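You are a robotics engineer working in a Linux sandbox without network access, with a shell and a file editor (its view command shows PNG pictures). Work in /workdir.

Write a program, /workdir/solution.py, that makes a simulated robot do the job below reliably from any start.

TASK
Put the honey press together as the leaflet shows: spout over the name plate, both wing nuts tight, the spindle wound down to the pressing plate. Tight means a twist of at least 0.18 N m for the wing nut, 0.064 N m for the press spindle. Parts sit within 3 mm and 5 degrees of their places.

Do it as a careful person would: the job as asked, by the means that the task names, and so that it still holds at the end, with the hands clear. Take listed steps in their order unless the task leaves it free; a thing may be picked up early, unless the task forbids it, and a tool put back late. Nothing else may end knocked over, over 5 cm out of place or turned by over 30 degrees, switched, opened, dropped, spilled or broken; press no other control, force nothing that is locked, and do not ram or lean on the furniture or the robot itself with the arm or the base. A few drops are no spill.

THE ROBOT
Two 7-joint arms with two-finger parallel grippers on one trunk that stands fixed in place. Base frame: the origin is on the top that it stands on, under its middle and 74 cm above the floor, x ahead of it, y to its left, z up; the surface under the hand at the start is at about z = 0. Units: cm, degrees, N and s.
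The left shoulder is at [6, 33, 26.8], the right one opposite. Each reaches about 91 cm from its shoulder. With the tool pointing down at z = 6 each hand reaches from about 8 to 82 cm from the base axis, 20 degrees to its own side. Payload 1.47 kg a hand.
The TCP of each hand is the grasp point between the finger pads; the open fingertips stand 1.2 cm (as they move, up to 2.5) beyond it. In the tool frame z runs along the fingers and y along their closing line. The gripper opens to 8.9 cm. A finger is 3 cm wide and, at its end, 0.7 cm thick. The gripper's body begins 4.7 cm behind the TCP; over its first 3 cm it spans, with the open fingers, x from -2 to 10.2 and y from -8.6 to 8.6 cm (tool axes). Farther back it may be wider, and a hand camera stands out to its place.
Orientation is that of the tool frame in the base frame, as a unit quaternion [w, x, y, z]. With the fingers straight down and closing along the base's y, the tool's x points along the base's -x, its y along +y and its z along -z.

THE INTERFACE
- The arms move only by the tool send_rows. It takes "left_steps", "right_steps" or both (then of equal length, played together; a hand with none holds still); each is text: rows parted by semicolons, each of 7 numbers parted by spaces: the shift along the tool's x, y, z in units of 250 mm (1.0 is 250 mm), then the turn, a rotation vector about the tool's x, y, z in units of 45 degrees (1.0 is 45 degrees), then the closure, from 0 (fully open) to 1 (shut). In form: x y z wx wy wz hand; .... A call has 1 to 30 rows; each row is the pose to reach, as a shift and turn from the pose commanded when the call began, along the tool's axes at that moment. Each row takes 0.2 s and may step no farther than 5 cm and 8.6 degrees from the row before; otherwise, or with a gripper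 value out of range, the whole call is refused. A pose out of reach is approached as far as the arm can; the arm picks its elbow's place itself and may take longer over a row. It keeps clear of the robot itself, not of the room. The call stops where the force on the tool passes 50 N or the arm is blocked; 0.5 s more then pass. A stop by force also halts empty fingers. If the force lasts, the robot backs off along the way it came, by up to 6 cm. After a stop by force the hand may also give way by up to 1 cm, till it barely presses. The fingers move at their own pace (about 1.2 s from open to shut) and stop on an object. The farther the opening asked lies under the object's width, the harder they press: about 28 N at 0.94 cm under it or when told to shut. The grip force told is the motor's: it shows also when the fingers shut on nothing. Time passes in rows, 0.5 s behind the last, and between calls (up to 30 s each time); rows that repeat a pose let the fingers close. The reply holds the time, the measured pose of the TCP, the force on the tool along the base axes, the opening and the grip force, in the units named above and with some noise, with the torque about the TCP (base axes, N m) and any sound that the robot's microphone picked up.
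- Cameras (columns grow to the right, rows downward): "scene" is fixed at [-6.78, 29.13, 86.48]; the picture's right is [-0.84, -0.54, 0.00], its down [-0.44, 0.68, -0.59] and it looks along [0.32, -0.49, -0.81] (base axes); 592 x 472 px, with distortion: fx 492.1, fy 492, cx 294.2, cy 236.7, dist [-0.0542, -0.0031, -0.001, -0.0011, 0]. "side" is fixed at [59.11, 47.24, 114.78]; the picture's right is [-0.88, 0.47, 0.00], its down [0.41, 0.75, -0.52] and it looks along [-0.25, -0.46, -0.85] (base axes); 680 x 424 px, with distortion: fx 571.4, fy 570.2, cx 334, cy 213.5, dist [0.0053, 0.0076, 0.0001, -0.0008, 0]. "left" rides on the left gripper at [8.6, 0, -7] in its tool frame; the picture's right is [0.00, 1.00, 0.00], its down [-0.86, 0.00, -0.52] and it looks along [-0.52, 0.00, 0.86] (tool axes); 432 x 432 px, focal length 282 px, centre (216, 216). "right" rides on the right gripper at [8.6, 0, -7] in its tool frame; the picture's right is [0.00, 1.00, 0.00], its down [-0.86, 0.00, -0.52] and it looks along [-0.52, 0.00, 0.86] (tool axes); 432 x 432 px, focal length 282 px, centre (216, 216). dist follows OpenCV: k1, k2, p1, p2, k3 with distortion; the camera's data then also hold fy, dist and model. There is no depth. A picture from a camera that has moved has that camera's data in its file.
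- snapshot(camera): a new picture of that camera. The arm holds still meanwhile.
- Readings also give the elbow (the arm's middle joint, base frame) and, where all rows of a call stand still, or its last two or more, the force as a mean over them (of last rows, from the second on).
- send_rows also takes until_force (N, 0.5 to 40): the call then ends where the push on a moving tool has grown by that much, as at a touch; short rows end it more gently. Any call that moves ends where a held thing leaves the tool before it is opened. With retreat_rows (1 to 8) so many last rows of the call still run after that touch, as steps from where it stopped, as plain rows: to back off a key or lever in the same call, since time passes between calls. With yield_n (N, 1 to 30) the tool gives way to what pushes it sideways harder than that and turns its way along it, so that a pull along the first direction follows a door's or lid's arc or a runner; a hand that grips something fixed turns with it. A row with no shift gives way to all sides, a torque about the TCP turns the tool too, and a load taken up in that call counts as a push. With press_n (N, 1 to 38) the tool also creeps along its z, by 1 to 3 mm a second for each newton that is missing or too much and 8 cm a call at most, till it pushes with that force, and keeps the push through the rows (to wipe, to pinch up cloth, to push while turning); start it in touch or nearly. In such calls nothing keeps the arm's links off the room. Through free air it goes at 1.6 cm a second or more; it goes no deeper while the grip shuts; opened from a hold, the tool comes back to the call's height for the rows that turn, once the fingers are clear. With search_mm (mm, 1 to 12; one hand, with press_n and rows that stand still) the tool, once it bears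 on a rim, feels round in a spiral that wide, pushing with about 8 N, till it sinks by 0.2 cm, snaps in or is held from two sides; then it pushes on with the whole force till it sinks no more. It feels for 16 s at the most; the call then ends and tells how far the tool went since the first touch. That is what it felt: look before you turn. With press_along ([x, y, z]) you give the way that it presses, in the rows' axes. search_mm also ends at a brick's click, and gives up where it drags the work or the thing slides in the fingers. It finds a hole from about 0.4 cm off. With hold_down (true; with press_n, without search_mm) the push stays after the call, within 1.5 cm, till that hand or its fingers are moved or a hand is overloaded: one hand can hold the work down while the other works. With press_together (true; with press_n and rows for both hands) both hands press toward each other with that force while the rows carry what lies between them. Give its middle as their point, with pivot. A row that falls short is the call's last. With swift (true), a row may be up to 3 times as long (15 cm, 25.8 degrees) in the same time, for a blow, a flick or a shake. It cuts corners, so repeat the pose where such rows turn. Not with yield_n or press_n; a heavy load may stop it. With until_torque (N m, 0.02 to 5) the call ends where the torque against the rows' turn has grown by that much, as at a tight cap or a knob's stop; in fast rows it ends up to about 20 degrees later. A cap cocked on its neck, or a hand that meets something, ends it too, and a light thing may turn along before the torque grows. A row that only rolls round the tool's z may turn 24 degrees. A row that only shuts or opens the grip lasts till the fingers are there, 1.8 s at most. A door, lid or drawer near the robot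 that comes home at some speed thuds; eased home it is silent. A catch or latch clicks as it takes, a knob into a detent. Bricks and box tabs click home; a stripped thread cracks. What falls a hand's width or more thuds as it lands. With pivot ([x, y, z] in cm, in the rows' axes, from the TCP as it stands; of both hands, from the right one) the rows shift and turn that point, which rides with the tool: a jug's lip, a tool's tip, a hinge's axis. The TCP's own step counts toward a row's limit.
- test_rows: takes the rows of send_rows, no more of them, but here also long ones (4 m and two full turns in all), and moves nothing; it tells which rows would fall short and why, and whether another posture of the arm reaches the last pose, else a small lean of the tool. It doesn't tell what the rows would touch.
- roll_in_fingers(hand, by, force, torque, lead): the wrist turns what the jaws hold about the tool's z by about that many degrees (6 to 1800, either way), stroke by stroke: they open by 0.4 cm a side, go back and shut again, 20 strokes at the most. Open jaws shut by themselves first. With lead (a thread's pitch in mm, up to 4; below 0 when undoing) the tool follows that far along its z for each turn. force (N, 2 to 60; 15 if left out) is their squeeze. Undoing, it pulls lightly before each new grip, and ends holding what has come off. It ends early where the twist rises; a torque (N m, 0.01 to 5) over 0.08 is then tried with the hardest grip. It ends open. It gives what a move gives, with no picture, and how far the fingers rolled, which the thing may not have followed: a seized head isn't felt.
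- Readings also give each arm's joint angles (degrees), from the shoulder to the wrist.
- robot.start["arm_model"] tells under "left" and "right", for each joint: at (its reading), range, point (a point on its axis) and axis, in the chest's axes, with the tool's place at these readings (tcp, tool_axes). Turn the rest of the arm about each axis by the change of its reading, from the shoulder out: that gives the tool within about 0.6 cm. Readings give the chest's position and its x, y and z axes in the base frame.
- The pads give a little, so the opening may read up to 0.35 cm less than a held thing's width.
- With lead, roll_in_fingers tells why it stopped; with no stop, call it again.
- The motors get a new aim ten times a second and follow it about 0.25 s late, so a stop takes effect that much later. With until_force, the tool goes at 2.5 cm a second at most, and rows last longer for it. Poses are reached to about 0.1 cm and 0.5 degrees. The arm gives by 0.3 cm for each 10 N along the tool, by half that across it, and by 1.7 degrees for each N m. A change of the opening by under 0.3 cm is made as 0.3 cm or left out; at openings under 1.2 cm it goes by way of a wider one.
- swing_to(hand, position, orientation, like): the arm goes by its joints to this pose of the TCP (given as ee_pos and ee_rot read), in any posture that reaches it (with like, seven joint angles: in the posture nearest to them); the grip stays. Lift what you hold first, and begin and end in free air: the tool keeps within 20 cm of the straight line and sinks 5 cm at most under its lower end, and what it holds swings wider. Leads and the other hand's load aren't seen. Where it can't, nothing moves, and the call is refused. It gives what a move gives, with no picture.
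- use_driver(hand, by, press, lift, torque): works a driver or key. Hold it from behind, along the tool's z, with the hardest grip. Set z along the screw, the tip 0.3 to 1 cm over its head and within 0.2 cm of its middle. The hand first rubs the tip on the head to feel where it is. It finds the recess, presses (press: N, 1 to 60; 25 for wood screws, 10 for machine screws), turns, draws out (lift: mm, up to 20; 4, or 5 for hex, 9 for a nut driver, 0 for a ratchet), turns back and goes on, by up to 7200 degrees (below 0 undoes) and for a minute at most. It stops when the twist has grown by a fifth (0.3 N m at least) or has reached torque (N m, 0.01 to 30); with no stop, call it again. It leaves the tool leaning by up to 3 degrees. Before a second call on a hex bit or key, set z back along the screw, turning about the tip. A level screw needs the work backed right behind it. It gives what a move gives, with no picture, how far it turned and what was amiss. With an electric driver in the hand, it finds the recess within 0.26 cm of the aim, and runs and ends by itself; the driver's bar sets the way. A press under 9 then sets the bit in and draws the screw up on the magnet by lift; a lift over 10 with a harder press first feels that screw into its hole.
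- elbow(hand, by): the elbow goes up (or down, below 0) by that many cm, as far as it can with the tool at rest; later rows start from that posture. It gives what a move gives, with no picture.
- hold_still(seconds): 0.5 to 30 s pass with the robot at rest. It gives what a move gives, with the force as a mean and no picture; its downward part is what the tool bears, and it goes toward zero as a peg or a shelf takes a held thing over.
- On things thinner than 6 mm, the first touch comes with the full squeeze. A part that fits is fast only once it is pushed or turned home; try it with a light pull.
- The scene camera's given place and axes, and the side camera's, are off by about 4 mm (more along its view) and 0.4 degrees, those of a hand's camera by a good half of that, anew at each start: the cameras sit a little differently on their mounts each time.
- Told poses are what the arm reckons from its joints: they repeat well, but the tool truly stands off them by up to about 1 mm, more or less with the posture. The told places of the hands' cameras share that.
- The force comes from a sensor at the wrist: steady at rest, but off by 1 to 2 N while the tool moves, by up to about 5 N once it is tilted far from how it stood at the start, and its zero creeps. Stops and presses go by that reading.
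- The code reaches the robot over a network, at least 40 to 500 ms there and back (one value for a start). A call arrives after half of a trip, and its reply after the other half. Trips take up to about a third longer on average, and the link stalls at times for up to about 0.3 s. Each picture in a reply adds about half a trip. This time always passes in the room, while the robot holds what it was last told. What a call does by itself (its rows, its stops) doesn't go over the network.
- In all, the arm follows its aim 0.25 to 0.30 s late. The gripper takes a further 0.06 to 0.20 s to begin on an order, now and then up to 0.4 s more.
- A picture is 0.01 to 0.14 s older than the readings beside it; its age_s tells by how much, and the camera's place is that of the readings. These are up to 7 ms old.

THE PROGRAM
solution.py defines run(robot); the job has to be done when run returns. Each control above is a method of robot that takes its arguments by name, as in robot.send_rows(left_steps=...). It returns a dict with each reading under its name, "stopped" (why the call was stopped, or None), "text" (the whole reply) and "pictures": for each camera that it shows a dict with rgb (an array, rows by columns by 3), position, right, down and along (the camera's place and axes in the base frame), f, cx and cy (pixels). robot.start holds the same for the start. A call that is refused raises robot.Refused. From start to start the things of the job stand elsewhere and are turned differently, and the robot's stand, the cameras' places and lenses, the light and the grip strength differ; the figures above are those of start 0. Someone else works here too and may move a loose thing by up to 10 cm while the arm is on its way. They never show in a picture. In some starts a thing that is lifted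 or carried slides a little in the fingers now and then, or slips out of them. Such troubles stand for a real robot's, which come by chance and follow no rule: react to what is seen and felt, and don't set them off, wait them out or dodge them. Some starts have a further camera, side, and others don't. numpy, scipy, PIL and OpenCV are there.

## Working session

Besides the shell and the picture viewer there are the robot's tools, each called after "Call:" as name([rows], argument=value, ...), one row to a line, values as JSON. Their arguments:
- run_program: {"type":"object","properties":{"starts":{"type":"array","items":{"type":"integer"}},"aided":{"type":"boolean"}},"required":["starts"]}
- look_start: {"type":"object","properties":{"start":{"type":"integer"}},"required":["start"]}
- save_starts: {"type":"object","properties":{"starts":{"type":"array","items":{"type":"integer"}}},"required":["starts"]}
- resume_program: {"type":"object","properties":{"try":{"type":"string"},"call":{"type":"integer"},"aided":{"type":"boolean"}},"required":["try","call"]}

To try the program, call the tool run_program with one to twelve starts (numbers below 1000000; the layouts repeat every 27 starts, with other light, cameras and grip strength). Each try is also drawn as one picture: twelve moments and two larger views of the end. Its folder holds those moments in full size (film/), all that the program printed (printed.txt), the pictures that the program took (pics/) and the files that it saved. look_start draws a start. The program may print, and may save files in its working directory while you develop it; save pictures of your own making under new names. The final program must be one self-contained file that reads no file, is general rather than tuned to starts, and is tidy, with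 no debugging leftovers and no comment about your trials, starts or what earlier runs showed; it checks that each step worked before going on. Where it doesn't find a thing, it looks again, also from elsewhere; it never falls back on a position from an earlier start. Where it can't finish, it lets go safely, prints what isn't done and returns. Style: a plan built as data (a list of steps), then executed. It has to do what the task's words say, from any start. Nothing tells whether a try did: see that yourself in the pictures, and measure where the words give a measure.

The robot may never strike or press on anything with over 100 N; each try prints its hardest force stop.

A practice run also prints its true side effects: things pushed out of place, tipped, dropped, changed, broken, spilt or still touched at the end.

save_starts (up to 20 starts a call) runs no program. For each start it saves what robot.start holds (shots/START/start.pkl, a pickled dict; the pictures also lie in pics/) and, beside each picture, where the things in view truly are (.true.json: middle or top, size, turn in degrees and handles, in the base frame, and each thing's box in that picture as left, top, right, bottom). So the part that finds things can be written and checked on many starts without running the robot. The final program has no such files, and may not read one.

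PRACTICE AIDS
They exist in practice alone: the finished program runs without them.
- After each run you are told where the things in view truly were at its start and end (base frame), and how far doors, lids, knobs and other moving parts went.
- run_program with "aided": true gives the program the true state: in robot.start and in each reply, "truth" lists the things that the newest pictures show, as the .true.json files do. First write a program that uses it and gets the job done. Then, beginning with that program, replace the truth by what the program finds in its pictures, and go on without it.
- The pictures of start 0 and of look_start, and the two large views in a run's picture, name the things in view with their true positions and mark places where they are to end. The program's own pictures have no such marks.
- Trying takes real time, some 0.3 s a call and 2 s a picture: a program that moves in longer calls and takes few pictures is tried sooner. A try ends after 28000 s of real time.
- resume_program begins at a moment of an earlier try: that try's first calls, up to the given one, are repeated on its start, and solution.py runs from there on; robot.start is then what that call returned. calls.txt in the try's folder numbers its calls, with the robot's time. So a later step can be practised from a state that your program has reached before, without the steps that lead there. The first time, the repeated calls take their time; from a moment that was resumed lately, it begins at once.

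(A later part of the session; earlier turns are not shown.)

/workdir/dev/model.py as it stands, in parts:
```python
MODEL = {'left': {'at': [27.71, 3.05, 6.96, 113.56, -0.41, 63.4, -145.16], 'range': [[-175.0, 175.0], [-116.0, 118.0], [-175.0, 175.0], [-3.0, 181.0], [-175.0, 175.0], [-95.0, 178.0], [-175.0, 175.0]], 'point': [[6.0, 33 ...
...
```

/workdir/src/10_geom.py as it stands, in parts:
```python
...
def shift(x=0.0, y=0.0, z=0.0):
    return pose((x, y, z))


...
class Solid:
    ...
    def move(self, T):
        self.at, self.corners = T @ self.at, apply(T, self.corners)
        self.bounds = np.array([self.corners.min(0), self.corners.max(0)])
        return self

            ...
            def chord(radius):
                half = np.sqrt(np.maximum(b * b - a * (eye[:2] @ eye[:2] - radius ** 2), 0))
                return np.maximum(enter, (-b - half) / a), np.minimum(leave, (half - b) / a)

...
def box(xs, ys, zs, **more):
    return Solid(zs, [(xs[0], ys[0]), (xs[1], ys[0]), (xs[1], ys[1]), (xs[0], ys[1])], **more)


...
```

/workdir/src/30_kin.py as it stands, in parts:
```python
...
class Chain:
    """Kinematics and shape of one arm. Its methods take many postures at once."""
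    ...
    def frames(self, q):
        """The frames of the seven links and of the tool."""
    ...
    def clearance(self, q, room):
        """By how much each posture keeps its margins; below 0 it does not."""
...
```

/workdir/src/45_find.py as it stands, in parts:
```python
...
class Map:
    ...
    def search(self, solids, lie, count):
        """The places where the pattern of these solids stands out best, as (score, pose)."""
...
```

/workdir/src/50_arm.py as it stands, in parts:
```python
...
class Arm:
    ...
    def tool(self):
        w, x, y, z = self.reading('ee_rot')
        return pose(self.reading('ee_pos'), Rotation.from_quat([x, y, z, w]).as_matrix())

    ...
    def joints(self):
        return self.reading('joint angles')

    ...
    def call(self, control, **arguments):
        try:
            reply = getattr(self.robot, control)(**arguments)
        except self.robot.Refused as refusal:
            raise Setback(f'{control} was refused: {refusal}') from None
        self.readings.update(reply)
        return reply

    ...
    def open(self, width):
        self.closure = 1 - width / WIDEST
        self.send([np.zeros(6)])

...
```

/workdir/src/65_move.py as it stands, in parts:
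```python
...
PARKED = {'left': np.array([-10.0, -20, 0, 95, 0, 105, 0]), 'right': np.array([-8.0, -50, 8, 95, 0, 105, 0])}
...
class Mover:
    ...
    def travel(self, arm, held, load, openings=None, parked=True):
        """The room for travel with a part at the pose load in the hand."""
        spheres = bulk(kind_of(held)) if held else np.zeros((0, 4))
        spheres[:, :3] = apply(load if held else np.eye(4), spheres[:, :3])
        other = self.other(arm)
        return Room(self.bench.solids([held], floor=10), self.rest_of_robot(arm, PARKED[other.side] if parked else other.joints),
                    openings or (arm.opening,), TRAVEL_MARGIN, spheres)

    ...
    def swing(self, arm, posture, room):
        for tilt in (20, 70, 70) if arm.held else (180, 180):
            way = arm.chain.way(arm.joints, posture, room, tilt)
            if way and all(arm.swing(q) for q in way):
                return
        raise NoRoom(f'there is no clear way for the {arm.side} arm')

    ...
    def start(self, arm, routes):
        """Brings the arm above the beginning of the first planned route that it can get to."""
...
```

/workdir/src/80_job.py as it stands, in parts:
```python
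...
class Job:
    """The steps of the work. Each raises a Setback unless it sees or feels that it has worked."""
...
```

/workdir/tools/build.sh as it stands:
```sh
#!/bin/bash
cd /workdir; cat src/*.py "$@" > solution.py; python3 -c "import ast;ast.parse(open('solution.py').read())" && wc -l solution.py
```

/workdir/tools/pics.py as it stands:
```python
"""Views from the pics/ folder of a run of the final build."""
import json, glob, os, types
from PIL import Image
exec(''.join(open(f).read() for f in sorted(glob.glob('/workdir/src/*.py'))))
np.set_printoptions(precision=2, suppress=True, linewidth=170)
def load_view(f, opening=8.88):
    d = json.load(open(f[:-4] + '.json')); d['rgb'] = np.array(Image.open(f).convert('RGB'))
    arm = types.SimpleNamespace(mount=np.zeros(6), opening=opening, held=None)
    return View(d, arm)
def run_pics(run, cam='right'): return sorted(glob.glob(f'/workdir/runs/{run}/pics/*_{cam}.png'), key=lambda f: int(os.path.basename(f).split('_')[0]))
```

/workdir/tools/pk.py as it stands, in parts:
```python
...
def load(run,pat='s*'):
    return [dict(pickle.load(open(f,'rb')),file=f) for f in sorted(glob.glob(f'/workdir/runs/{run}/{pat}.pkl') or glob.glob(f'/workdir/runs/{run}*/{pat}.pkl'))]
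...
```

```bash
cd /workdir && ls runs | tr '\n' ' ' | cut -c1-2500; echo; ls runs/025_start111 | head -20; grep -n swing runs/025_start111/calls.txt | head -3; grep -n -i swing runs/025_start111/log.txt | head -5; cat dev/trace.py | head -60; ls tmp | head -80
```

```text
003_start0 004_start0 005_start0 006_start1 007_start1 008_start1 009_start1 010_start1 011_start1 012_start27 012_start29 012_start32 013_start30 013_start31 013_start34 013_start35 013_start36 013_start37 013_start39 013_start41 013_start44 013_start47 013_start51 013_start52 014_start1 014_start11 014_start2 014_start8 015_start1 015_start11 015_start2 015_start28 015_start38 015_start8 016_start1 016_start11 016_start2 016_start8 017_start1 017_start11 017_start12 017_start16 017_start8 018_start0 018_start11 018_start2 018_start6 019_start0 019_start11 019_start2 019_start6 020_start0 020_start11 020_start16 020_start2 020_start29 020_start38 021_start10 021_start13 021_start14 021_start15 021_start17 021_start18 021_start19 021_start3 021_start4 021_start5 021_start7 021_start9 022_start14 023_start1 024_start20 024_start21 024_start22 024_start23 024_start24 024_start25 024_start26 024_start54 024_start56 024_start60 024_start66 024_start70 025_start111 025_start112 025_start113 025_start114 025_start115 025_start117 025_start118 025_start121 025_start122 025_start126 025_start127 025_start130 026_start216 026_start217 026_start218 026_start224 026_start227 026_start228 026_start231 026_start232 026_start233 026_start236 026_start237 026_start241 027_start237 028_start237 029_start237 030_start25 

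calls.txt
film
film.png
log.txt
pics
printed.txt
s0009_survey.pkl
s0015_survey.pkl
s0020_survey.pkl
s0025_survey.pkl
s0030_survey.pkl
s0035_survey.pkl
s0040_calibrate.pkl
s0045_calibrate.pkl
s0050_calibrate.pkl
s0055_calibrate.pkl
s0060_name_plate.pkl
s0066_inspect.pkl
s0073_inspect.pkl
s0080_take.pkl
4:4 7.4 s swing_to
5:5 9.2 s swing_to
10:10 16.4 s swing_to
5:  #4 t7 swing_to l  p[39.09, 38.89, 47.81] F[-0.2, 0.0, 0.1] T[0.02, -0.03, -0.01] w8.87 g0 dq 0.2   q[-10.2, -20.0, 0.1, 95.0, 0.1, 104.9, 0.1]
6:  #5 t9 swing_to r  p[37.96, -31.98, 42.11] F[0.0, -0.2, 0.1] T[0.03, -0.01, -0.01] w8.87 g0 dq 0.7   q[-102.0, -44.4, 61.8, 88.2, 24.9, 130.0, 139.9]
10:  #10 t16 swing_to r  p[36.02, -17.17, 51.2] F[-0.4, -0.3, 0.5] T[0.06, -0.07, -0.01] w8.87 g0 dq 2.3   q[-31.1, -18.3, 38.5, 81.0, 17.5, 117.4, 8.5]
11:  #11 t20 swing_to r  p[29.17, 8.03, 42.25] F[-0.1, -0.3, 0.3] T[0.05, -0.02, 0.01] w8.87 g0 dq 8.1   q[37.6, 8.7, 20.1, 74.2, 7.4, 104.1, -120.9]
23:  #26 t39 swing_to r  p[30.99, -30.01, 42.07] F[0.1, -0.2, 0.2] T[0.03, 0.02, 0.0] w8.87 g0 dq 0.3   q[-11.9, -62.5, 8.9, 136.5, 10.3, 81.5, -5.4]

# ---- development wrapper
import traceback
_run = run
def _truth(spy):
    return true_world(spy.last.get('truth') or []) if spy.last.get('truth') else {}
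def _fmt(T):
    return '%s h%.1f l%.1f' % (T[:3, 3], heading(T), lean(T)) + (' r%.0f' % np.degrees(np.arcsin(T[2, 0])) if lean(T) > 45 else '')
def _err(spy, name, T):
    L = _truth(spy).get(kind_of(name))
    if not L: return ''
    P = min(L, key=lambda P: apart(P, T)[0])
    return 'err%s dh%.1f' % (T[:3, 3] - P[:3, 3], wrap(heading(T) - heading(P), 180))
def _trace(cls, name, after=None):
    f = getattr(cls, name)
    def g(self, *a, **k):
        SPY.depth += 1; t0 = time.process_time()
        if after is None: log('%s> %s %s' % ('>' * SPY.depth, name, [x for x in a if isinstance(x, (str, int, float))])); SPY.tag = name
        try:
            r = f(self, *a, **k)
            if after: after(self, r, *a)
            return r
        except Setback as e:
            log('%s! %s: %s' % ('!' * SPY.depth, name, e)); raise
        finally:
            SPY.depth -= 1
    setattr(cls, name, g)
_fit_pose = fit_pose
def fit_pose(*a, **k):
    SPY.fit = _fit_pose(*a, **k); SPY.fits = SPY.fits[-300:] + [SPY.fit]; return SPY.fit
def _sup(): return 'sup %.2f n%d d%s' % (SPY.fit.support, SPY.fit.count, SPY.fit.values)
for n in ('prepare', 'clear_way', 'mount', 'take', 'set_down', 'run_errand', 'put_on', 'line_up', 'insert', 'sits', 'reach_round', 'wind', 'recover', 'clear_hands', 'let_go', 'review'):
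    _trace(Job, n)
for n in ('survey', 'calibrate', 'name_plate', 'inspect'):
    _trace(Scout, n)
_Fit = Fit
def _best(T):
    f = min((f for f in SPY.fits), key=lambda f: sum(apart(f.pose, T)))
    return 'sup %.2f n%d' % (f.support, f.count)
def _see(s, r, views, lw, singly=None):
    f = SPY.fits[-2 if singly else -1]
    log('    press', _fmt(r['frame']), 'sup %.2f n%d d%s' % (f.support, f.count, f.values), _err(SPY, 'frame', r['frame']))
    if singly: log('    below', singly, _fmt(r[singly]), _sup(), _err(SPY, singly, r[singly]))
_trace(Scout, 'refit', lambda s, r, name, *a: log('    refit', name, _fmt(r), _sup(), _err(SPY, name, r)))
_trace(Scout, 'see_press', _see)
_trace(Scout, 'in_hand', lambda s, r, arm, *a: log('    in hand', arm.held, _fmt(arm.tool @ arm.load), 'sups', np.array([f.support for f in SPY.fits[-11:]]), 'n%d' % SPY.fit.count, 'd', difference(arm.grip.at @ arm.load, np.eye(4)), _err(SPY, arm.held, arm.tool @ arm.load)))
_trace(Scout, 'inspect', lambda s, r, name: log('    inspected', name, _fmt(s.poses[name]), _best(s.poses[name]), _err(SPY, name, s.poses[name])))
_trace(Scout, 'calibrate', lambda s, r, arm: log('    mount', arm.mount))
_trace(Scout, 'survey', lambda s, r: [log('    found', n, _fmt(T), _best(T)) for n, T in s.poses.items()] + [log('    corner', s.bench.corner, 'clutter', [(c.at[:2, 3], round(c.radius, 1)) for c in s.bench.clutter])])
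def _errand(s, r, name, grips, *a):
    log('    errand', name, len(grips), 'spot' if a else 'seat', *((r.arm.side, 'tilt %.0f w%.1f' % (180 - lean(s.poses[name] @ r.grip.at), r.grip.width), 'q', r.routes[0].posture.round(),
        *(('lift %.0f to' % (r.stages[0][2, 3] - s.poses[name][2, 3]), _fmt(r.stages[-1])) if r.stages else ())) if r else ('none',)))
_trace(Job, 'errand_to_seat', _errand); _trace(Job, 'errand_to_spot', _errand)
_trace(Job, 'sits', lambda s, r, name: log('    sits', name, r))
_picture = Arm.picture
def picture(self):
    SPY.extra = {'poses': dict(SPY.job.poses), 'mount': self.mount, 'held': self.held, 'load': self.load, 'corner': SPY.job.bench.corner, 'mounted': set(SPY.job.scout.mounted),
                 'tubes': [(c.at[:2, 3], c.radius, c.span[1]) for c in SPY.job.bench.clutter if c.radius], 'grip': self.grip and vars(self.grip)}
    return _picture(self)
Arm.picture = picture
a.png
a.py
b.png
b.py
c.png
c.py
cols.pkl
d1.txt
d2.txt
dry.txt
dry_all.txt
e.py
f.py
fitted.pkl
g.py
h.py
lift.py
m.png
m.py
m0.png
m1.png
mounts.pkl
o.py
o1
o2.py
prof.py
state12.pkl
state16.pkl
sw.py
t.py
t2.py
v.py
```

```bash
cd /workdir && cat > tmp/sw2.py <<'EOF'
exec(open('/workdir/tools/pics.py').read()); exec(open('/workdir/dev/model.py').read())
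import re, glob
C = {'r': Chain(MODEL['right'], np.array([0,0,26.8])), 'l': Chain(MODEL['left'], np.array([0,0,26.8]))}
rows=[]
for f in sorted(glob.glob('/workdir/runs/02[0-5]_*/log.txt')):
    last={}
    for l in open(f):
        m = re.match(r'\s*#(\d+) t\d+ (\w+) ([rl]) .*q\[([^\]]+)\]', l)
        if not m: continue
        q = np.array(m[4].split(','), float); s=m[3]
        if m[2]=='swing_to' and s in last:
            dq = re.search(r'dq ([\d.]+)', l)
            rows.append((f.split('/')[3], int(m[1]), s, last[s], q, float(dq[1]) if dq else -1))
        last[s]=q
print(len(rows))
for run,n,s,a,q,dq in rows:
    e0, e1 = C[s].frames(a)[0,3,:3,3], C[s].frames(q)[0,3,:3,3]
    if (s=='r' and np.abs(q-PARKED['right']).max()<3) or dq>14:
        print(run,n,s,'dq',dq,a,'e0',e0,'t0',C[s].frames(a)[0,7,:3,3], *(('got',q,e1) if dq>14 else ()))
E=np.array([C[s].frames(q)[0,3,:3,3] for _,_,s,a,q,dq in rows if s=='r' and np.abs(q-PARKED['right']).max()>3])
print(np.sort(E[:,0])[:60])
EOF
python3 tmp/sw2.py | cut -c1-250 | head -120
```

```text
2436
020_start11 260 r dq 24.8 [-100.2  -44.2   82.1  110.5   17.6  117.7   68.3] e0 [ 14.64 -14.33  48.31] t0 [ 34.42 -32.77  26.65] got [-75.2 -49.   53.9 133.3  27.3  99.1 -10. ] [  4.97 -12.5   48.36]
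020_start11 365 r dq 32.0 [-77.3 -48.6  63.1 123.7  23.8  97.3  60.4] e0 [  6.08 -12.06  47.96] t0 [ 36.98 -32.54  26.35] got [-75.2 -56.2  62.3 133.4  20.3  97.7 101.6] [ 4.62 -9.59 45.13]
020_start38 258 r dq 21.7 [-91.4 -34.   98.1 150.5  25.7  46.9 -33.1] e0 [ 11.61 -16.13  50.68] t0 [ 34.64 -37.89   3.22] got [-62.8 -51.7  56.9 135.6  13.8  88.2  36.4] [  0.21 -12.12  47.21]
021_start10 193 r dq 30.6 [ 32.5 -79.1   1.5 167.7   1.5  91.4 -27.1] e0 [-17.5  -47.81  37.49] t0 [ 17.38 -25.06  21.39] got [ 22.6 -47.4   4.1  94.3 -16.7 108.2  18.6] [-10.78 -39.58  50.49]
021_start10 194 r dq 0.5 [ 22.6 -47.4   4.1  94.3 -16.7 108.2  18.6] e0 [-10.78 -39.58  50.49] t0 [ 24.92 -30.23  61.49]
021_start15 663 r dq 0.5 [  30.5  -37.6   29.4  146.    18.7   69.2 -132.4] e0 [ -7.59 -38.01  52.8 ] t0 [18.95 -5.26 22.62]
021_start18 444 r dq 0.4 [-38.1 -55.5  33.1 153.1  27.3  78.7 -23.7] e0 [ -9.27 -17.38  47.02] t0 [ 31.22 -31.13  22.52]
021_start18 563 r dq 0.6 [-25.  -55.3  25.4 155.6  21.1  77.8 -59.6] e0 [-12.43 -21.92  47.38] t0 [ 29.49 -29.94  22.51]
021_start18 631 r dq 0.4 [-25.1 -56.5  25.3 158.   21.5  76.6 -61.2] e0 [-12.8  -21.72  46.93] t0 [ 29.04 -30.47  21.43]
021_start18 734 r dq 0.6 [-24.6 -56.7  23.9 156.5  20.1  78.5 -60.3] e0 [-12.98 -21.97  46.9 ] t0 [ 28.85 -30.54  22.54]
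021_start18 1105 r dq 0.4 [  -6.9  -55.6   52.4  142.    41.3   82.2 -112.6] e0 [-15.7  -26.18  46.  ] t0 [21.41 -5.19 22.46]
021_start19 111 r dq 0.9 [  8.2 -63.8  16.5 162.4  15.1  80.9 -31.9] e0 [-18.03 -34.96  44.25] t0 [ 22.92 -23.25  21.44]
021_start4 573 r dq 0.7 [  8.3 -60.2  40.  151.4  34.   83.3  71.4] e0 [-17.67 -33.04  44.85] t0 [ 18.36 -10.42  22.48]
021_start9 500 r dq 0.6 [ 25.6 -55.7  29.1 154.2  24.2  78.9  38.1] e0 [-14.6  -40.04  47.1 ] t0 [ 16.94 -11.3   22.74]
023_start1 180 r dq 0.4 [ -5.3 -66.4   6.  137.5  10.9  85.2 -11.8] e0 [-18.6  -30.17  43.31] t0 [ 28.19 -28.09  42.08]
023_start1 488 r dq 0.4 [ -1.6 -68.5   4.6 137.8  11.8  87.6 -16.6] e0 [-19.32 -31.87  42.41] t0 [ 26.46 -26.83  42.1 ]
024_start20 431 r dq 0.8 [-10.5 -47.9  23.  153.3  17.6  72.8  45.3] e0 [-11.82 -27.61  50.03] t0 [ 30.79 -25.22  22.44]
024_start20 678 r dq 25.0 [-95.1 -63.5  95.5  62.7  64.   97.2 156.7] e0 [13.56 -7.12 39.42] t0 [49.22 14.66 22.54] got [-34.1 -37.3  63.3  80.8   6.9  93.4  95.9] [ -4.52 -20.21  51.54]
024_start20 679 r dq 0.8 [-34.1 -37.3  63.3  80.8   6.9  93.4  95.9] e0 [ -4.52 -20.21  51.54] t0 [33.67  1.52 53.17]
024_start21 432 r dq 0.6 [-39.9 -42.6  62.7  86.   14.3  92.1  44.4] e0 [ -4.86 -17.84  50.  ] t0 [35.69  0.57 49.37]
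024_start22 840 r dq 30.8 [  5.4 -54.4 -22.1 124.5 -19.6  95.    3.7] e0 [-14.71 -36.94  47.81] t0 [ 26.58 -49.84  42.23] got [ 22.8 -47.6   3.9  94.4 -16.5 108.2  18.4] [-10.83 -39.69  50.42]
024_start22 841 r dq 0.8 [ 22.8 -47.6   3.9  94.4 -16.5 108.2  18.4] e0 [-10.83 -39.69  50.42] t0 [ 24.84 -30.24  61.45]
024_start60 1083 r dq 0.5 [  4.7 -53.1  37.  121.9  17.3  82.2  31.3] e0 [-15.1  -31.56  47.75] t0 [23.94 -4.3  42.17]
025_start118 172 r dq 24.4 [  2.6 -55.1 -20.1 125.4 -17.3  95.4   0.7] e0 [-15.11 -35.76  47.61] t0 [ 25.96 -48.78  42.24] got [ 16.4 -47.9   4.9  94.6 -13.4 107.   15.1] [-11.62 -37.72  50.32]
025_start118 173 r dq 0.6 [ 16.4 -47.9   4.9  94.6 -13.4 107.   15.1] e0 [-11.62 -37.72  50.32] t0 [ 24.9  -30.26  61.5 ]
025_start126 79 r dq 1.0 [-12.1 -54.1  23.9 157.5  19.9  75.1  42.1] e0 [-14.01 -26.54  47.87] t0 [ 28.61 -26.02  21.37]
025_start126 594 r dq 0.8 [ -2.3 -52.9  53.1 140.9  40.1  80.3  73.3] e0 [-15.28 -27.94  46.99] t0 [19.66 -3.39 22.47]
025_start127 146 r dq 0.7 [ -5.1 -54.5  54.6 140.   42.2  82.   72.2] e0 [-15.62 -26.77  46.29] t0 [19.71 -3.01 22.43]
[-22.87 -22.68 -22.57 -22.42 -22.41 -22.19 -22.19 -22.14 -21.92 -21.57 -21.31 -21.3  -21.3  -21.22 -21.03 -20.9  -20.87 -20.84 -20.61 -20.57 -20.46 -20.39 -20.36 -20.27
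 -20.2  -20.1  -20.08 -19.9  -19.87 -19.71 -19.7  -19.69 -19.61 -19.61 -19.6  -19.59 -19.53 -19.42 -19.41 -19.35 -19.34 -19.33 -19.32 -19.32 -19.32 -19.29 -19.29 -19.22
 -19.12 -19.07 -19.04 -19.02 -19.02 -19.01 -18.99 -18.99 -18.99 -18.97 -18.97 -18.96]
```

```bash
cd /workdir && cat > dev/x_swing.py <<'EOF'

def run(robot):
    import json
    job = Job(robot); arm = job.mover.arms[0]
    for a in job.mover.arms: a.move(shift(z=max(0, 42 - a.tool[2, 3])) @ a.tool)
    left = job.mover.arms[1]; left.swing(PARKED['left'])
    job.bench.corner = np.array([66.0, -66.0]); job.bench.clutter = [box((12, 200), (-200, 200), (0, 24))]
    room = job.mover.travel(arm, None, None)
    out = open('log.txt', 'w')
    rng = np.random.default_rng(int(abs(robot.start['right_ee_pos'][0]) * 100))
    def go(q):
        T = arm.chain.frames(q)[0, 7]; x, y, z, w = Rotation.from_matrix(T[:3, :3]).as_quat(); q0 = arm.joints; t0 = arm.readings['time']
        try: r = arm.call('swing_to', hand='right', position=T[:3, 3].tolist(), orientation=[w, x, y, z], like=q.tolist()); st = r['stopped']
        except Setback as e: st = 'refused ' + str(e)
        print(json.dumps([q0.tolist(), q.round(2).tolist(), arm.joints.tolist(), st, arm.readings['time'] - t0]), file=out, flush=True)
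    centres = [PARKED['right'], np.array([7.9, -7.0, 26.7, 85.8, -12.1, 90.7, 57.1]), np.array([5.4, -54.4, -22.1, 124.5, -19.6, 95, 3.7]),
               np.array([-25, -55, 25, 135, 21, 78, -30.]), np.array([-77, -48, 63, 113, 24, 97, 60.]), np.array([25, -70, 1.5, 145, 1.5, 91, -27.])]
    n = 0
    while n < 450:
        q = centres[rng.integers(len(centres))] + rng.normal(0, rng.choice([0, 4, 10]), 7) if rng.random() < 0.75 else PARKED['right']
        line = np.linspace(arm.joints, q, 21); path = arm.chain.frames(line)[:, 7, :3, 3]; chord = np.linspace(path[0], path[-1], 21)
        if np.abs(q - arm.joints).max() < 3 or arm.chain.clearance(line[5:], room).min() < 0 and rng.random() < 0.995 or arm.chain.clearance(q[None], room)[0] < 0: continue
        if np.linalg.norm(path - chord, axis=1).max() > 14 or path[:, 2].min() < chord[:, 2].min() - 3:
            if rng.random() < 0.9: continue
            q = (q + arm.joints) / 2
        go(q); n += 1
EOF
tools/build.sh dev/x_swing.py; python3 - <<'EOF'
import json,glob
for s in range(27):
    f=glob.glob(f'/workdir/shots/{s}/pics/*scene.true.json')+glob.glob(f'/workdir/shots/{s}/*scene.true.json')
    d=json.load(open(f[0])); 
    th = d if isinstance(d,list) else d.get('things',d)
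    print(s,[t.get('middle') for t in th if 'frame' in t.get('name','')], end='; ')
EOF
```

```text
2130 solution.py
0 [None]; 1 [None]; 2 [None]; 3 [None]; 4 [None]; 5 [None]; 6 [None]; 7 [None]; 8 [None]; 9 [None]; 10 [None]; 11 [None]; 12 [None]; 13 [None]; 14 [None]; 15 [None]; 16 [None]; 17 [None]; 18 [None]; 19 [None]; 20 [None]; 21 [None]; 22 [None]; 23 [None]; 24 [None]; 25 [None]; 26 [None]; 
```

```bash
cd /workdir && python3 - <<'EOF'
import json,glob
for s in range(27):
    f=glob.glob(f'/workdir/shots/{s}/pics/*scene.true.json')+glob.glob(f'/workdir/shots/{s}/*scene.true.json')
    d=json.load(open(f[0])); 
    th = d if isinstance(d,list) else d.get('things',d)
    t=[t for t in th if 'frame' in t.get('name','')][0]
    if s==0: print(t)
    print(s,[v for k,v in t.items() if 'middle' in k or 'top' in k], end='; ')
EOF
```

```text
{'name': 'honey press frame', 'centre': [33.0, -10.5, 8.0], 'size': [20.0, 13.5, 16.0], 'yaw': -90.0, 'tilt': 0, 'foot_top_z': [0.0, 16.0], 'box': [179, 188, 288, 314]}
0 [[0.0, 16.0]]; 1 [[0.0, 16.0]]; 2 [[0.0, 16.0]]; 3 [[0.0, 16.0]]; 4 [[0.0, 16.0]]; 5 [[0.0, 16.0]]; 6 [[0.0, 16.0]]; 7 [[0.0, 16.0]]; 8 [[0.0, 16.0]]; 9 [[0.0, 16.0]]; 10 [[0.0, 16.0]]; 11 [[0.0, 16.0]]; 12 [[0.0, 16.0]]; 13 [[0.0, 16.0]]; 14 [[0.0, 16.0]]; 15 [[0.0, 16.0]]; 16 [[0.0, 16.0]]; 17 [[0.0, 16.0]]; 18 [[0.0, 16.0]]; 19 [[0.0, 16.0]]; 20 [[0.0, 16.0]]; 21 [[0.0, 16.0]]; 22 [[0.0, 16.0]]; 23 [[0.0, 16.0]]; 24 [[0.0, 16.0]]; 25 [[0.0, 16.0]]; 26 [[0.0, 16.0]]; 
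```

```bash
cd /workdir && python3 - <<'EOF'
import json,glob
for s in range(27):
    f=glob.glob(f'/workdir/shots/{s}/pics/*scene.true.json')+glob.glob(f'/workdir/shots/{s}/*scene.true.json')
    d=json.load(open(f[0])); 
    th = d if isinstance(d,list) else d.get('things',d)
    t=[t for t in th if 'frame' in t.get('name','')][0]
    print(s,t['centre'][:2], end='; ')
EOF
```

```text
0 [33.0, -10.5]; 1 [33.0, -10.5]; 2 [33.0, -10.5]; 3 [33.0, -10.5]; 4 [33.0, -10.5]; 5 [33.0, -10.5]; 6 [33.0, -10.5]; 7 [33.0, -15.5]; 8 [33.0, -10.5]; 9 [33.0, -15.5]; 10 [28.0, -25.5]; 11 [33.0, -10.5]; 12 [28.0, -15.5]; 13 [28.0, -25.5]; 14 [28.0, -25.5]; 15 [33.0, -15.5]; 16 [33.0, -10.5]; 17 [33.0, -20.5]; 18 [33.0, -10.5]; 19 [33.0, -25.5]; 20 [33.0, -10.5]; 21 [33.0, -10.5]; 22 [33.0, -25.5]; 23 [28.0, -15.5]; 24 [33.0, -10.5]; 25 [33.0, -30.5]; 26 [33.0, -30.5]; 
```

Call:
run_program(starts=[25,26], aided=true)

```text
start 25: the program ran to its end; ended at 891 s after 453 calls; force stops 0; side effects: none; picture: runs/031_start25/film.png
truly, at the start (base frame, cm): drip pan middle [12.9, -15.0, 1.5], turned -58.0 degrees; comb basket middle [23.5, -60.1, 4.0], turned 23.0 degrees; pressing plate middle [39.4, -58.0, 2.4], turned -137.0 degrees; cross bar middle [39.1, -4.9, 1.2], turned -111.0 degrees; wing nut middle [48.6, -8.5, 0.9], turned 77.0 degrees; wing nut middle [38.0, -47.4, 0.9], turned -22.0 degrees; press spindle middle [44.9, -29.5, 2.1], turned 146.0 degrees; feed lid middle [41.5, 19.0, 5.0], turned 90.0 degrees; honey press leaflet middle [61.9, -30.5, 13.3], turned -90.0 degrees; cone strainer middle [27.0, 19.5, 4.0], turned -90.0 degrees; spindle rest middle [47.1, -37.0, 2.0], turned -79.0 degrees; honey press frame middle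 [33.0, -30.5, 8.0], turned -90.0 degrees
truly, at the end (base frame, cm): drip pan middle [12.9, -15.0, 1.5], turned -58.0 degrees; comb basket middle [23.5, -60.1, 4.0], turned 23.0 degrees; pressing plate middle [39.4, -58.0, 2.4], turned -137.0 degrees; cross bar middle [39.1, -4.9, 1.2], turned -111.0 degrees; wing nut middle [48.6, -8.5, 0.9], turned 77.0 degrees; wing nut middle [38.0, -47.4, 0.9], turned -22.0 degrees; press spindle middle [44.9, -29.5, 2.1], turned 146.0 degrees; honey press frame middle [33.0, -30.5, 8.0], turned -90.0 degrees; juicer base middle [33.0, 44.5, 7.6], turned -90.0 degrees

start 26: the program ran to its end; ended at 966 s after 453 calls; force stops 0; side effects: none; picture: runs/031_start26/film.png
truly, at the start (base frame, cm): drip pan middle [14.1, -14.6, 1.5], turned -104.0 degrees; comb basket middle [27.4, -50.7, 4.0], turned 28.0 degrees; pressing plate middle [42.5, -59.0, 2.4], turned 164.0 degrees; cross bar middle [47.2, -0.9, 1.2], turned -151.0 degrees; wing nut middle [21.6, -39.0, 0.9], turned 72.0 degrees; wing nut middle [42.2, -50.3, 0.9], turned 175.0 degrees; press spindle middle [46.0, -23.9, 5.4], turned 75.0 degrees; spindle rest middle [46.0, -23.9, 2.0], turned -105.0 degrees; feed lid middle [41.5, 19.0, 5.0], turned 90.0 degrees; honey press frame middle [33.0, -30.5, 8.0], turned -90.0 degrees; cone strainer middle [27.0, 19.5, 4.0], turned -90.0 degrees; honey press leaflet middle [61.9, -30.5, 13.3], turned -90.0 degrees
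truly, at the end (base frame, cm): drip pan middle [14.1, -14.6, 1.5], turned -104.0 degrees; comb basket middle [27.4, -50.7, 4.0], turned 28.0 degrees; pressing plate middle [42.5, -59.0, 2.4], turned 164.0 degrees; cross bar middle [47.2, -0.9, 1.2], turned -151.0 degrees; wing nut middle [21.6, -39.0, 0.9], turned 72.0 degrees; wing nut middle [42.2, -50.3, 0.9], turned 175.0 degrees; press spindle middle [46.0, -23.9, 5.4], turned 75.0 degrees; honey press frame middle [33.0, -30.5, 8.0], turned -90.0 degrees; spindle rest middle [46.0, -23.9, 2.0], turned -105.0 degrees
```

```bash
cd /workdir && cat src/20_parts.py src/60_hands.py
```

```text
# ---------------------------------------------------------------------------- the parts
# Each part has its origin in the middle of its underside, with z up as it ends up in the press.
# The frame's name plate faces its -x; the pan's spout lies along its x.

POST = 7.8            # from the middle of the frame to each post
BASE_TOP = 1.8
SHOULDER = 13.5       # where the cross bar rests on the posts
STUD_TOP = 16.0
PAN_FLOOR = 0.4
COMB_TOP = 5.2
BAR_TOP = 1.6
BUSH_TOP = 2.4
PLATE_TOP = 4.85
KNOB_BOTTOM = 7.6
WING = [(0.8, 0.18), (1.7, 0.65), (2.0, 1.9), (1.73, 2.18), (1.25, 2.18), (0.8, 1.3)]
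KNOB = [(2.46 * math.cos(a), 2.46 * math.sin(a)) for lobe in range(0, 360, 60) for a in np.radians([lobe - 7, lobe + 7])]

SHAPES = {
    'frame': [box((-6.69, 6.69), (-9.95, 9.95), (0.65, 1.63), colour='red'),
              tube(6.47, (BASE_TOP, 2.28), 6.06, foot=False)]
    + [tube(radius, span, at=shift(y=y)) for y in (-POST, POST)
       for radius, span in ((0.72, (BASE_TOP, SHOULDER)), (0.37, (SHOULDER, 15.92)))],
    'pan': [tube(5.82, (0, 3), 5.53, colour='grey', foot=False), tube(4.73, (PAN_FLOOR, 1.08), 4.52, foot=False),
            tube(0.55, (5.8, 8.8), at=shift(z=1.0) @ turn('y', 90))],
    'basket': [tube(4.3, (0, 8), 4.04, colour='yellow', foot=False), tube(4.04, (0, 5.25), foot=False)],
    'plate': [tube(3.93, (0, 0.7), colour='grey', foot=False), tube(1.1, (0.7, 4.78))],
    'bar': [box((-9.69, 9.69), (-1.49, 1.49), (0, 1.57), colour='red'), tube(1.37, (BAR_TOP, BUSH_TOP), 0.76)]
    + [tube(0.44, (1.56, 1.58), at=shift(x), foot=False) for x in (-POST, POST)],
    'nut': [tube(0.89, (0, 1.2), 0.42, colour='amber')]
    + [Solid((-0.16, 0.16), WING, at=turn('z', a) @ turn('x', 90), colour='amber') for a in (0, 180)],
    'spindle': [Solid((KNOB_BOTTOM, 9.1), KNOB, colour='black'), tube(0.57, (0.85, KNOB_BOTTOM), colour='grey'),
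                tube(0.4, (0, 0.85))],
    'rest': [box((-7, 7), (-2.2, 2.2), (0, 0.77), colour='wood'), tube(1.7, (0.8, 4), 0.63)]
    + [tube(0.25, (0.8, 1.7), at=shift(x)) for x in (-5, 5)],
    'leaflet': [Solid((-21, 21), [(-9.6, 0), (9.6, 0), (8.75, 26.2)], at=turn('x', 90), colour='other')],
}


@dataclass
class Lie:
    """A way for a thing to lie about: its pose, the angle through which that is turned in a search (0 if
    it is round), and how far it may stray from that pose along and about its own axes."""
    at: np.ndarray
    period: float
    leeway: tuple = (0.8, 0.8, 0.05, 0.3, 0.3, 5)


LIES = {
    'frame': [Lie(shift(), 180)],
    'leaflet': [Lie(turn('z', -30), 60, (2, 2, 0.05, 0.1, 0.5, 4))],
    'rest': [Lie(shift(), 180)],
    'basket': [Lie(shift(), 0)],
    'pan': [Lie(shift(), 0)],
    'plate': [Lie(shift(), 0)],
    'bar': [Lie(shift(), 180)]
    + [Lie(turn('z', a) @ shift(0, 0.8, 1.5) @ turn('x', 90), 180, (0.8, 0.05, 0.8, 0.3, 5, 0.3)) for a in (0, 180)],
    'spindle': [Lie(shift(z=0.8), 60, (0.8, 0.8, 0.2, 2, 2, 15))]
    + [Lie(shift(0, 5, 0.45) @ turn('x', 73) @ turn('z', roll), 360, (0.8, 0.4, 0.8, 5, 8, 12)) for roll in (0, 30)],
    'nut': [Lie(shift(z=0.6), 180, (0.5, 0.5, 0.6, 2, 2, 15)),
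            Lie(shift(0, 1.1, 1.1) @ turn('x', 90), 360, (0.5, 0.5, 0.5, 4, 15, 8))],
}



# ---------------------------------------------------------------------------- grips

@dataclass(eq=False)
class Grip:
    at: np.ndarray          # the tool's pose in the part's frame
    width: float            # of the part between the pads
    opening: float          # of the jaws on the way in and out
    cost: float = 0.0
    beside: float = 0.0     # how far along its x the hand comes down before it slides to the grip
    back: float = 0.0       # how far it draws back along its z before it rises from the part
    rough: bool = False     # whether the part may turn in the jaws as they close

    def holds(self, opening):
        return opening > 0.2 if self.rough else abs(opening - self.width) < min(0.6, 0.1 + self.width / 5)

    def entry(self, T):
        return T @ self.at @ shift(self.beside)


def pinch(point, azimuth, tilt, depth, width):
    """The tool pose whose jaws close level along the azimuth and reach depth below the point.

    The tool leans by tilt about the closing line; above 0, its camera is on the upper side.
    """
    c, s = math.cos(math.radians(tilt)), abs(math.sin(math.radians(tilt)))
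    from_tip = max((depth - 1.5 * s) / c, min(depth / (c + s), 0.6))
    aside = math.copysign(1.5 - (depth - from_tip * c) / s, tilt) if s > 1e-6 else 0.0
    return shift(*point) @ turn('z', azimuth - 90) @ DOWN @ turn('y', tilt) \
        @ shift(aside, 0, from_tip - fingertip(width))


TILTS = (0, 15, -15, 30)


def wall_grips(radius, rim, depth, width, azimuths):
    return [Grip(pinch(apply(turn('z', a), np.array([radius, 0, rim - 0.5])), a + flip, tilt, depth - 0.5, width),
                 width, 2.6, abs(tilt) / 12) for a in azimuths for flip in (0, 180) for tilt in TILTS]


def upright_grips(kind):
    """The ways to hold a part that stands as it will in the press."""
    if kind == 'pan':
        return wall_grips(5.6, 3.0, 1.6, 0.4, [a for a in range(-150, 181, 15) if abs(a) > 25])
    if kind == 'basket':
        return [Grip(pinch((0, 0, z), a, tilt, 1.0, 8.6), 8.6, WIDEST, abs(tilt) / 12 + z - 5.8, beside)
                for a in range(0, 360, 20) for tilt in TILTS for z in (5.8, 7.0) for beside in (3.2, -3.2)]
    if kind == 'plate':
        return [Grip(pinch((0, 0, 3.8), a, tilt, 1.0, 2.2), 2.2, 4.2, abs(tilt) / 12)
                for a in range(0, 360, 20) for tilt in TILTS]
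    if kind == 'bar':
        return [Grip(pinch((x, 0, 0.9), a, tilt, 0.65, 3.0), 3.0, 5.0, abs(tilt) / 6 + 2 * abs(x))
                for a in (90, -90) for x in (0, -3, 3) for tilt in TILTS]
    if kind == 'nut':
        return [Grip(pinch((0, 0, 0.9), a, tilt, 0.75, 1.8), 1.8, 3.2, abs(tilt) / 12) for a in (90, -90) for tilt in TILTS] \
            + [Grip(pinch((0, 0, 1.9), a, tilt, 1.5, 4.0), 4.0, 5.2, 4 + abs(tilt) / 12) for a in (0, 180) for tilt in TILTS]
    return [Grip(pinch((0, 0, 8.4), a, tilt, 1.0 + abs(tilt) / 50, 4.8), 4.8, 6.6, abs(tilt) / 12)
            for a in range(30, 390, 60) for tilt in TILTS]


def righting_grips(kind, T):
    """The grips in which a part that lies on its side at the pose T can be turned upright."""
    back, along = inverse(T), heading(T @ turn('y', -90))
    if kind == 'spindle':
        return [Grip(back @ pinch(apply(T, np.array([0, 0, 8.35])), along + 90, tilt, depth, 4.7), 4.7, 6.4,
                     abs(tilt - 40) / 20 + 2 - depth) for tilt in (50, 40, 30, 15, 0) for depth in (2.0, 1.4)]
    if kind == 'nut' and abs(T[2, 0]) < 0.45:
        # The jaws take it from wing tip to wing tip, and follow its roll as far as the table lets them.
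        middle, bank = apply(T, np.array([0, 0, 1.8])), 0.6 * math.atan(T[2, 0] / T[2, 1])
        deepest = middle[2] + 0.1 - 2.7 * abs(math.sin(bank))
        return [Grip(turn('z', math.degrees(bank)) @ back @ pinch(middle, along + side, tilt, depth, 4.0), 4.0, 5.2,
                     cost + abs(tilt) / 30 / depth + 4 * (min(deepest, 1.0) - depth))
                for side, tilt, cost in ((-90, 0, 0), (-90, -10, 0), (-90, -20, 0), (-90, -30, 0), (90, 35, 0), (90, 50, 0), (90, 0, 6))
                for depth in {min(deepest, 1.0), min(deepest, 0.65)} if abs(tilt) < 15 or depth > 0.62]
    if kind == 'bar' and abs(T[2, 1]) > 0.9:
        return [Grip(back @ pinch(apply(T, np.array([0, 0, 1.2])) + [0, 0, 0.6], along + side, tilt, 0.6, 2.4), 2.4, 3.4,
                     abs(tilt) / 12, back=3) for side in (0, 180) for tilt in (0, 15, -15)]
    return []


def rough_grips(kind, T):
    """Grips on a part however it lies; best are those where the pads meet it at places that face each other."""
    solids, grips = SHAPES[kind], []
    middle = shift(*bulk(kind)[:, :3].mean(0))
    along = heading(T @ turn('y', -90)) if lean(T) > 25 else heading(T)
    for azimuth, tilt in itertools.product(range(0, 360, 15), (0, 15, -15, -30, 35, 50)):
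        tool = middle @ pose(axes=(inverse(T) @ turn('z', along + azimuth) @ DOWN @ turn('y', tilt))[:3, :3])
        eye = (tool @ shift(z=-500))[:3, 3]
        x, y, z = apply(inverse(tool), np.concatenate([solid.edges(eye, 0.1)[0] for solid in solids])).T
        for aside, tips in itertools.product(np.arange(-3, 3.1, 0.5), z.min() + np.arange(0.6, 3.5, 0.3)):
            between, well_on = (np.abs(x - aside) < 1.6) & (z < tips + 0.1), (np.abs(x - aside) < 1.2) & (z < tips - 0.3)
            if not well_on.any():
                continue
            low, high = y[between].min(), y[between].max()
            a, b = (np.c_[x, z][well_on & touches] for touches in (y < low + 0.06, y > high - 0.06))
            if len(a) and len(b) and high - low < 8.3:
                skew = np.linalg.norm(np.maximum(0, np.maximum(a.min(0) - b.max(0), b.min(0) - a.max(0)))) / (high - low)
                both = np.r_[a, b]
                cost = 8 * skew + np.linalg.norm(both.mean(0)) / 2 + 0.3 / (0.2 + np.ptp(both, axis=0).max()) \
                    + np.hypot(aside - both[:, 0].mean(), tips - 0.8 - both[:, 1].mean()) / 2 + abs(tilt) / 60
                ends = tool @ shift(aside, (low + high) / 2, tips)
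                if skew < 0.6 and (T @ ends)[2, 3] > 0.1 + 1.5 * abs((T @ ends)[2, 0]):
                    grips.append(Grip(ends @ shift(z=-fingertip(high - low)), high - low,
                                      min(WIDEST, math.ceil(2 * (high - low + 0.8)) / 2), cost, rough=True))
    return grips


def nearly_upright(kind, T):
    """Attitudes in which a part that lay at T is let go so that it comes to stand; best first."""
    return [turn('x', math.copysign(angle, T[2, 1])) for angle in ((35, 42, 49) if kind == 'bar' else (10, 20, 30))]


def shifts(kind, T):
    """Ways to bring a part elsewhere on the table, as grips and the attitudes to leave it in; best first."""
    level = nudge(np.r_[0, 0, 0, unit(np.cross(T[:3, 2], (0, 0, 1))) * (lean(T) - 86)]) @ T if lean(T) > 97 else T
    if lean(T) > 25:
        if kind != 'spindle':
            yield righting_grips(kind, T), nearly_upright(kind, T)
        yield righting_grips(kind, T), [level]
    elif kind == 'basket':
        yield wall_grips(4.03, 8.0, 2.1, 0.5, range(0, 360, 20)), [shift()]
    elif kind != 'spindle':
        yield upright_grips(kind), [shift()]
    yield rough_grips(kind, T), [level]


def resting(kind, T):
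    """The poses in which a part may come to rest when it is let go at T."""
    if lean(T) < 55 and kind != 'spindle':
        return [levelled(T, 0)]
    if kind == 'nut' and abs(T[2, 0]) < 0.2:
        return [T @ turn('z', roll) for roll in (18, -18)]
    return [T]


def bulk(kind):
    """Spheres that enclose a part, for its clearance while it is carried."""
    def ring(radius, z, size):
        return [(radius * math.cos(a), radius * math.sin(a), z, size) for a in np.radians(np.arange(0, 360, 30))]

    return np.array({
        'pan': ring(4.6, 1.5, 1.7) + [(0, 0, 1.5, 1.6), (7.9, 0, 1.0, 1.0)],
        'basket': ring(3.0, 1.5, 1.7) + ring(3.0, 4, 1.7) + ring(3.0, 6.5, 1.7),
        'plate': ring(3.0, 0.6, 1.1) + [(0, 0, 1.2, 1.3)],
        'bar': [(x, 0, 1.0, 1.7) for x in np.linspace(-8.5, 8.5, 11)],
        'nut': [(0, 0, 0.8, 1.1), (1.3, 0, 1.4, 1.0), (-1.3, 0, 1.4, 1.0)],
        'spindle': ring(1.6, 8.4, 1.1) + [(0, 0, z, 0.7) for z in np.linspace(0.6, 7, 7)]}[kind])
```

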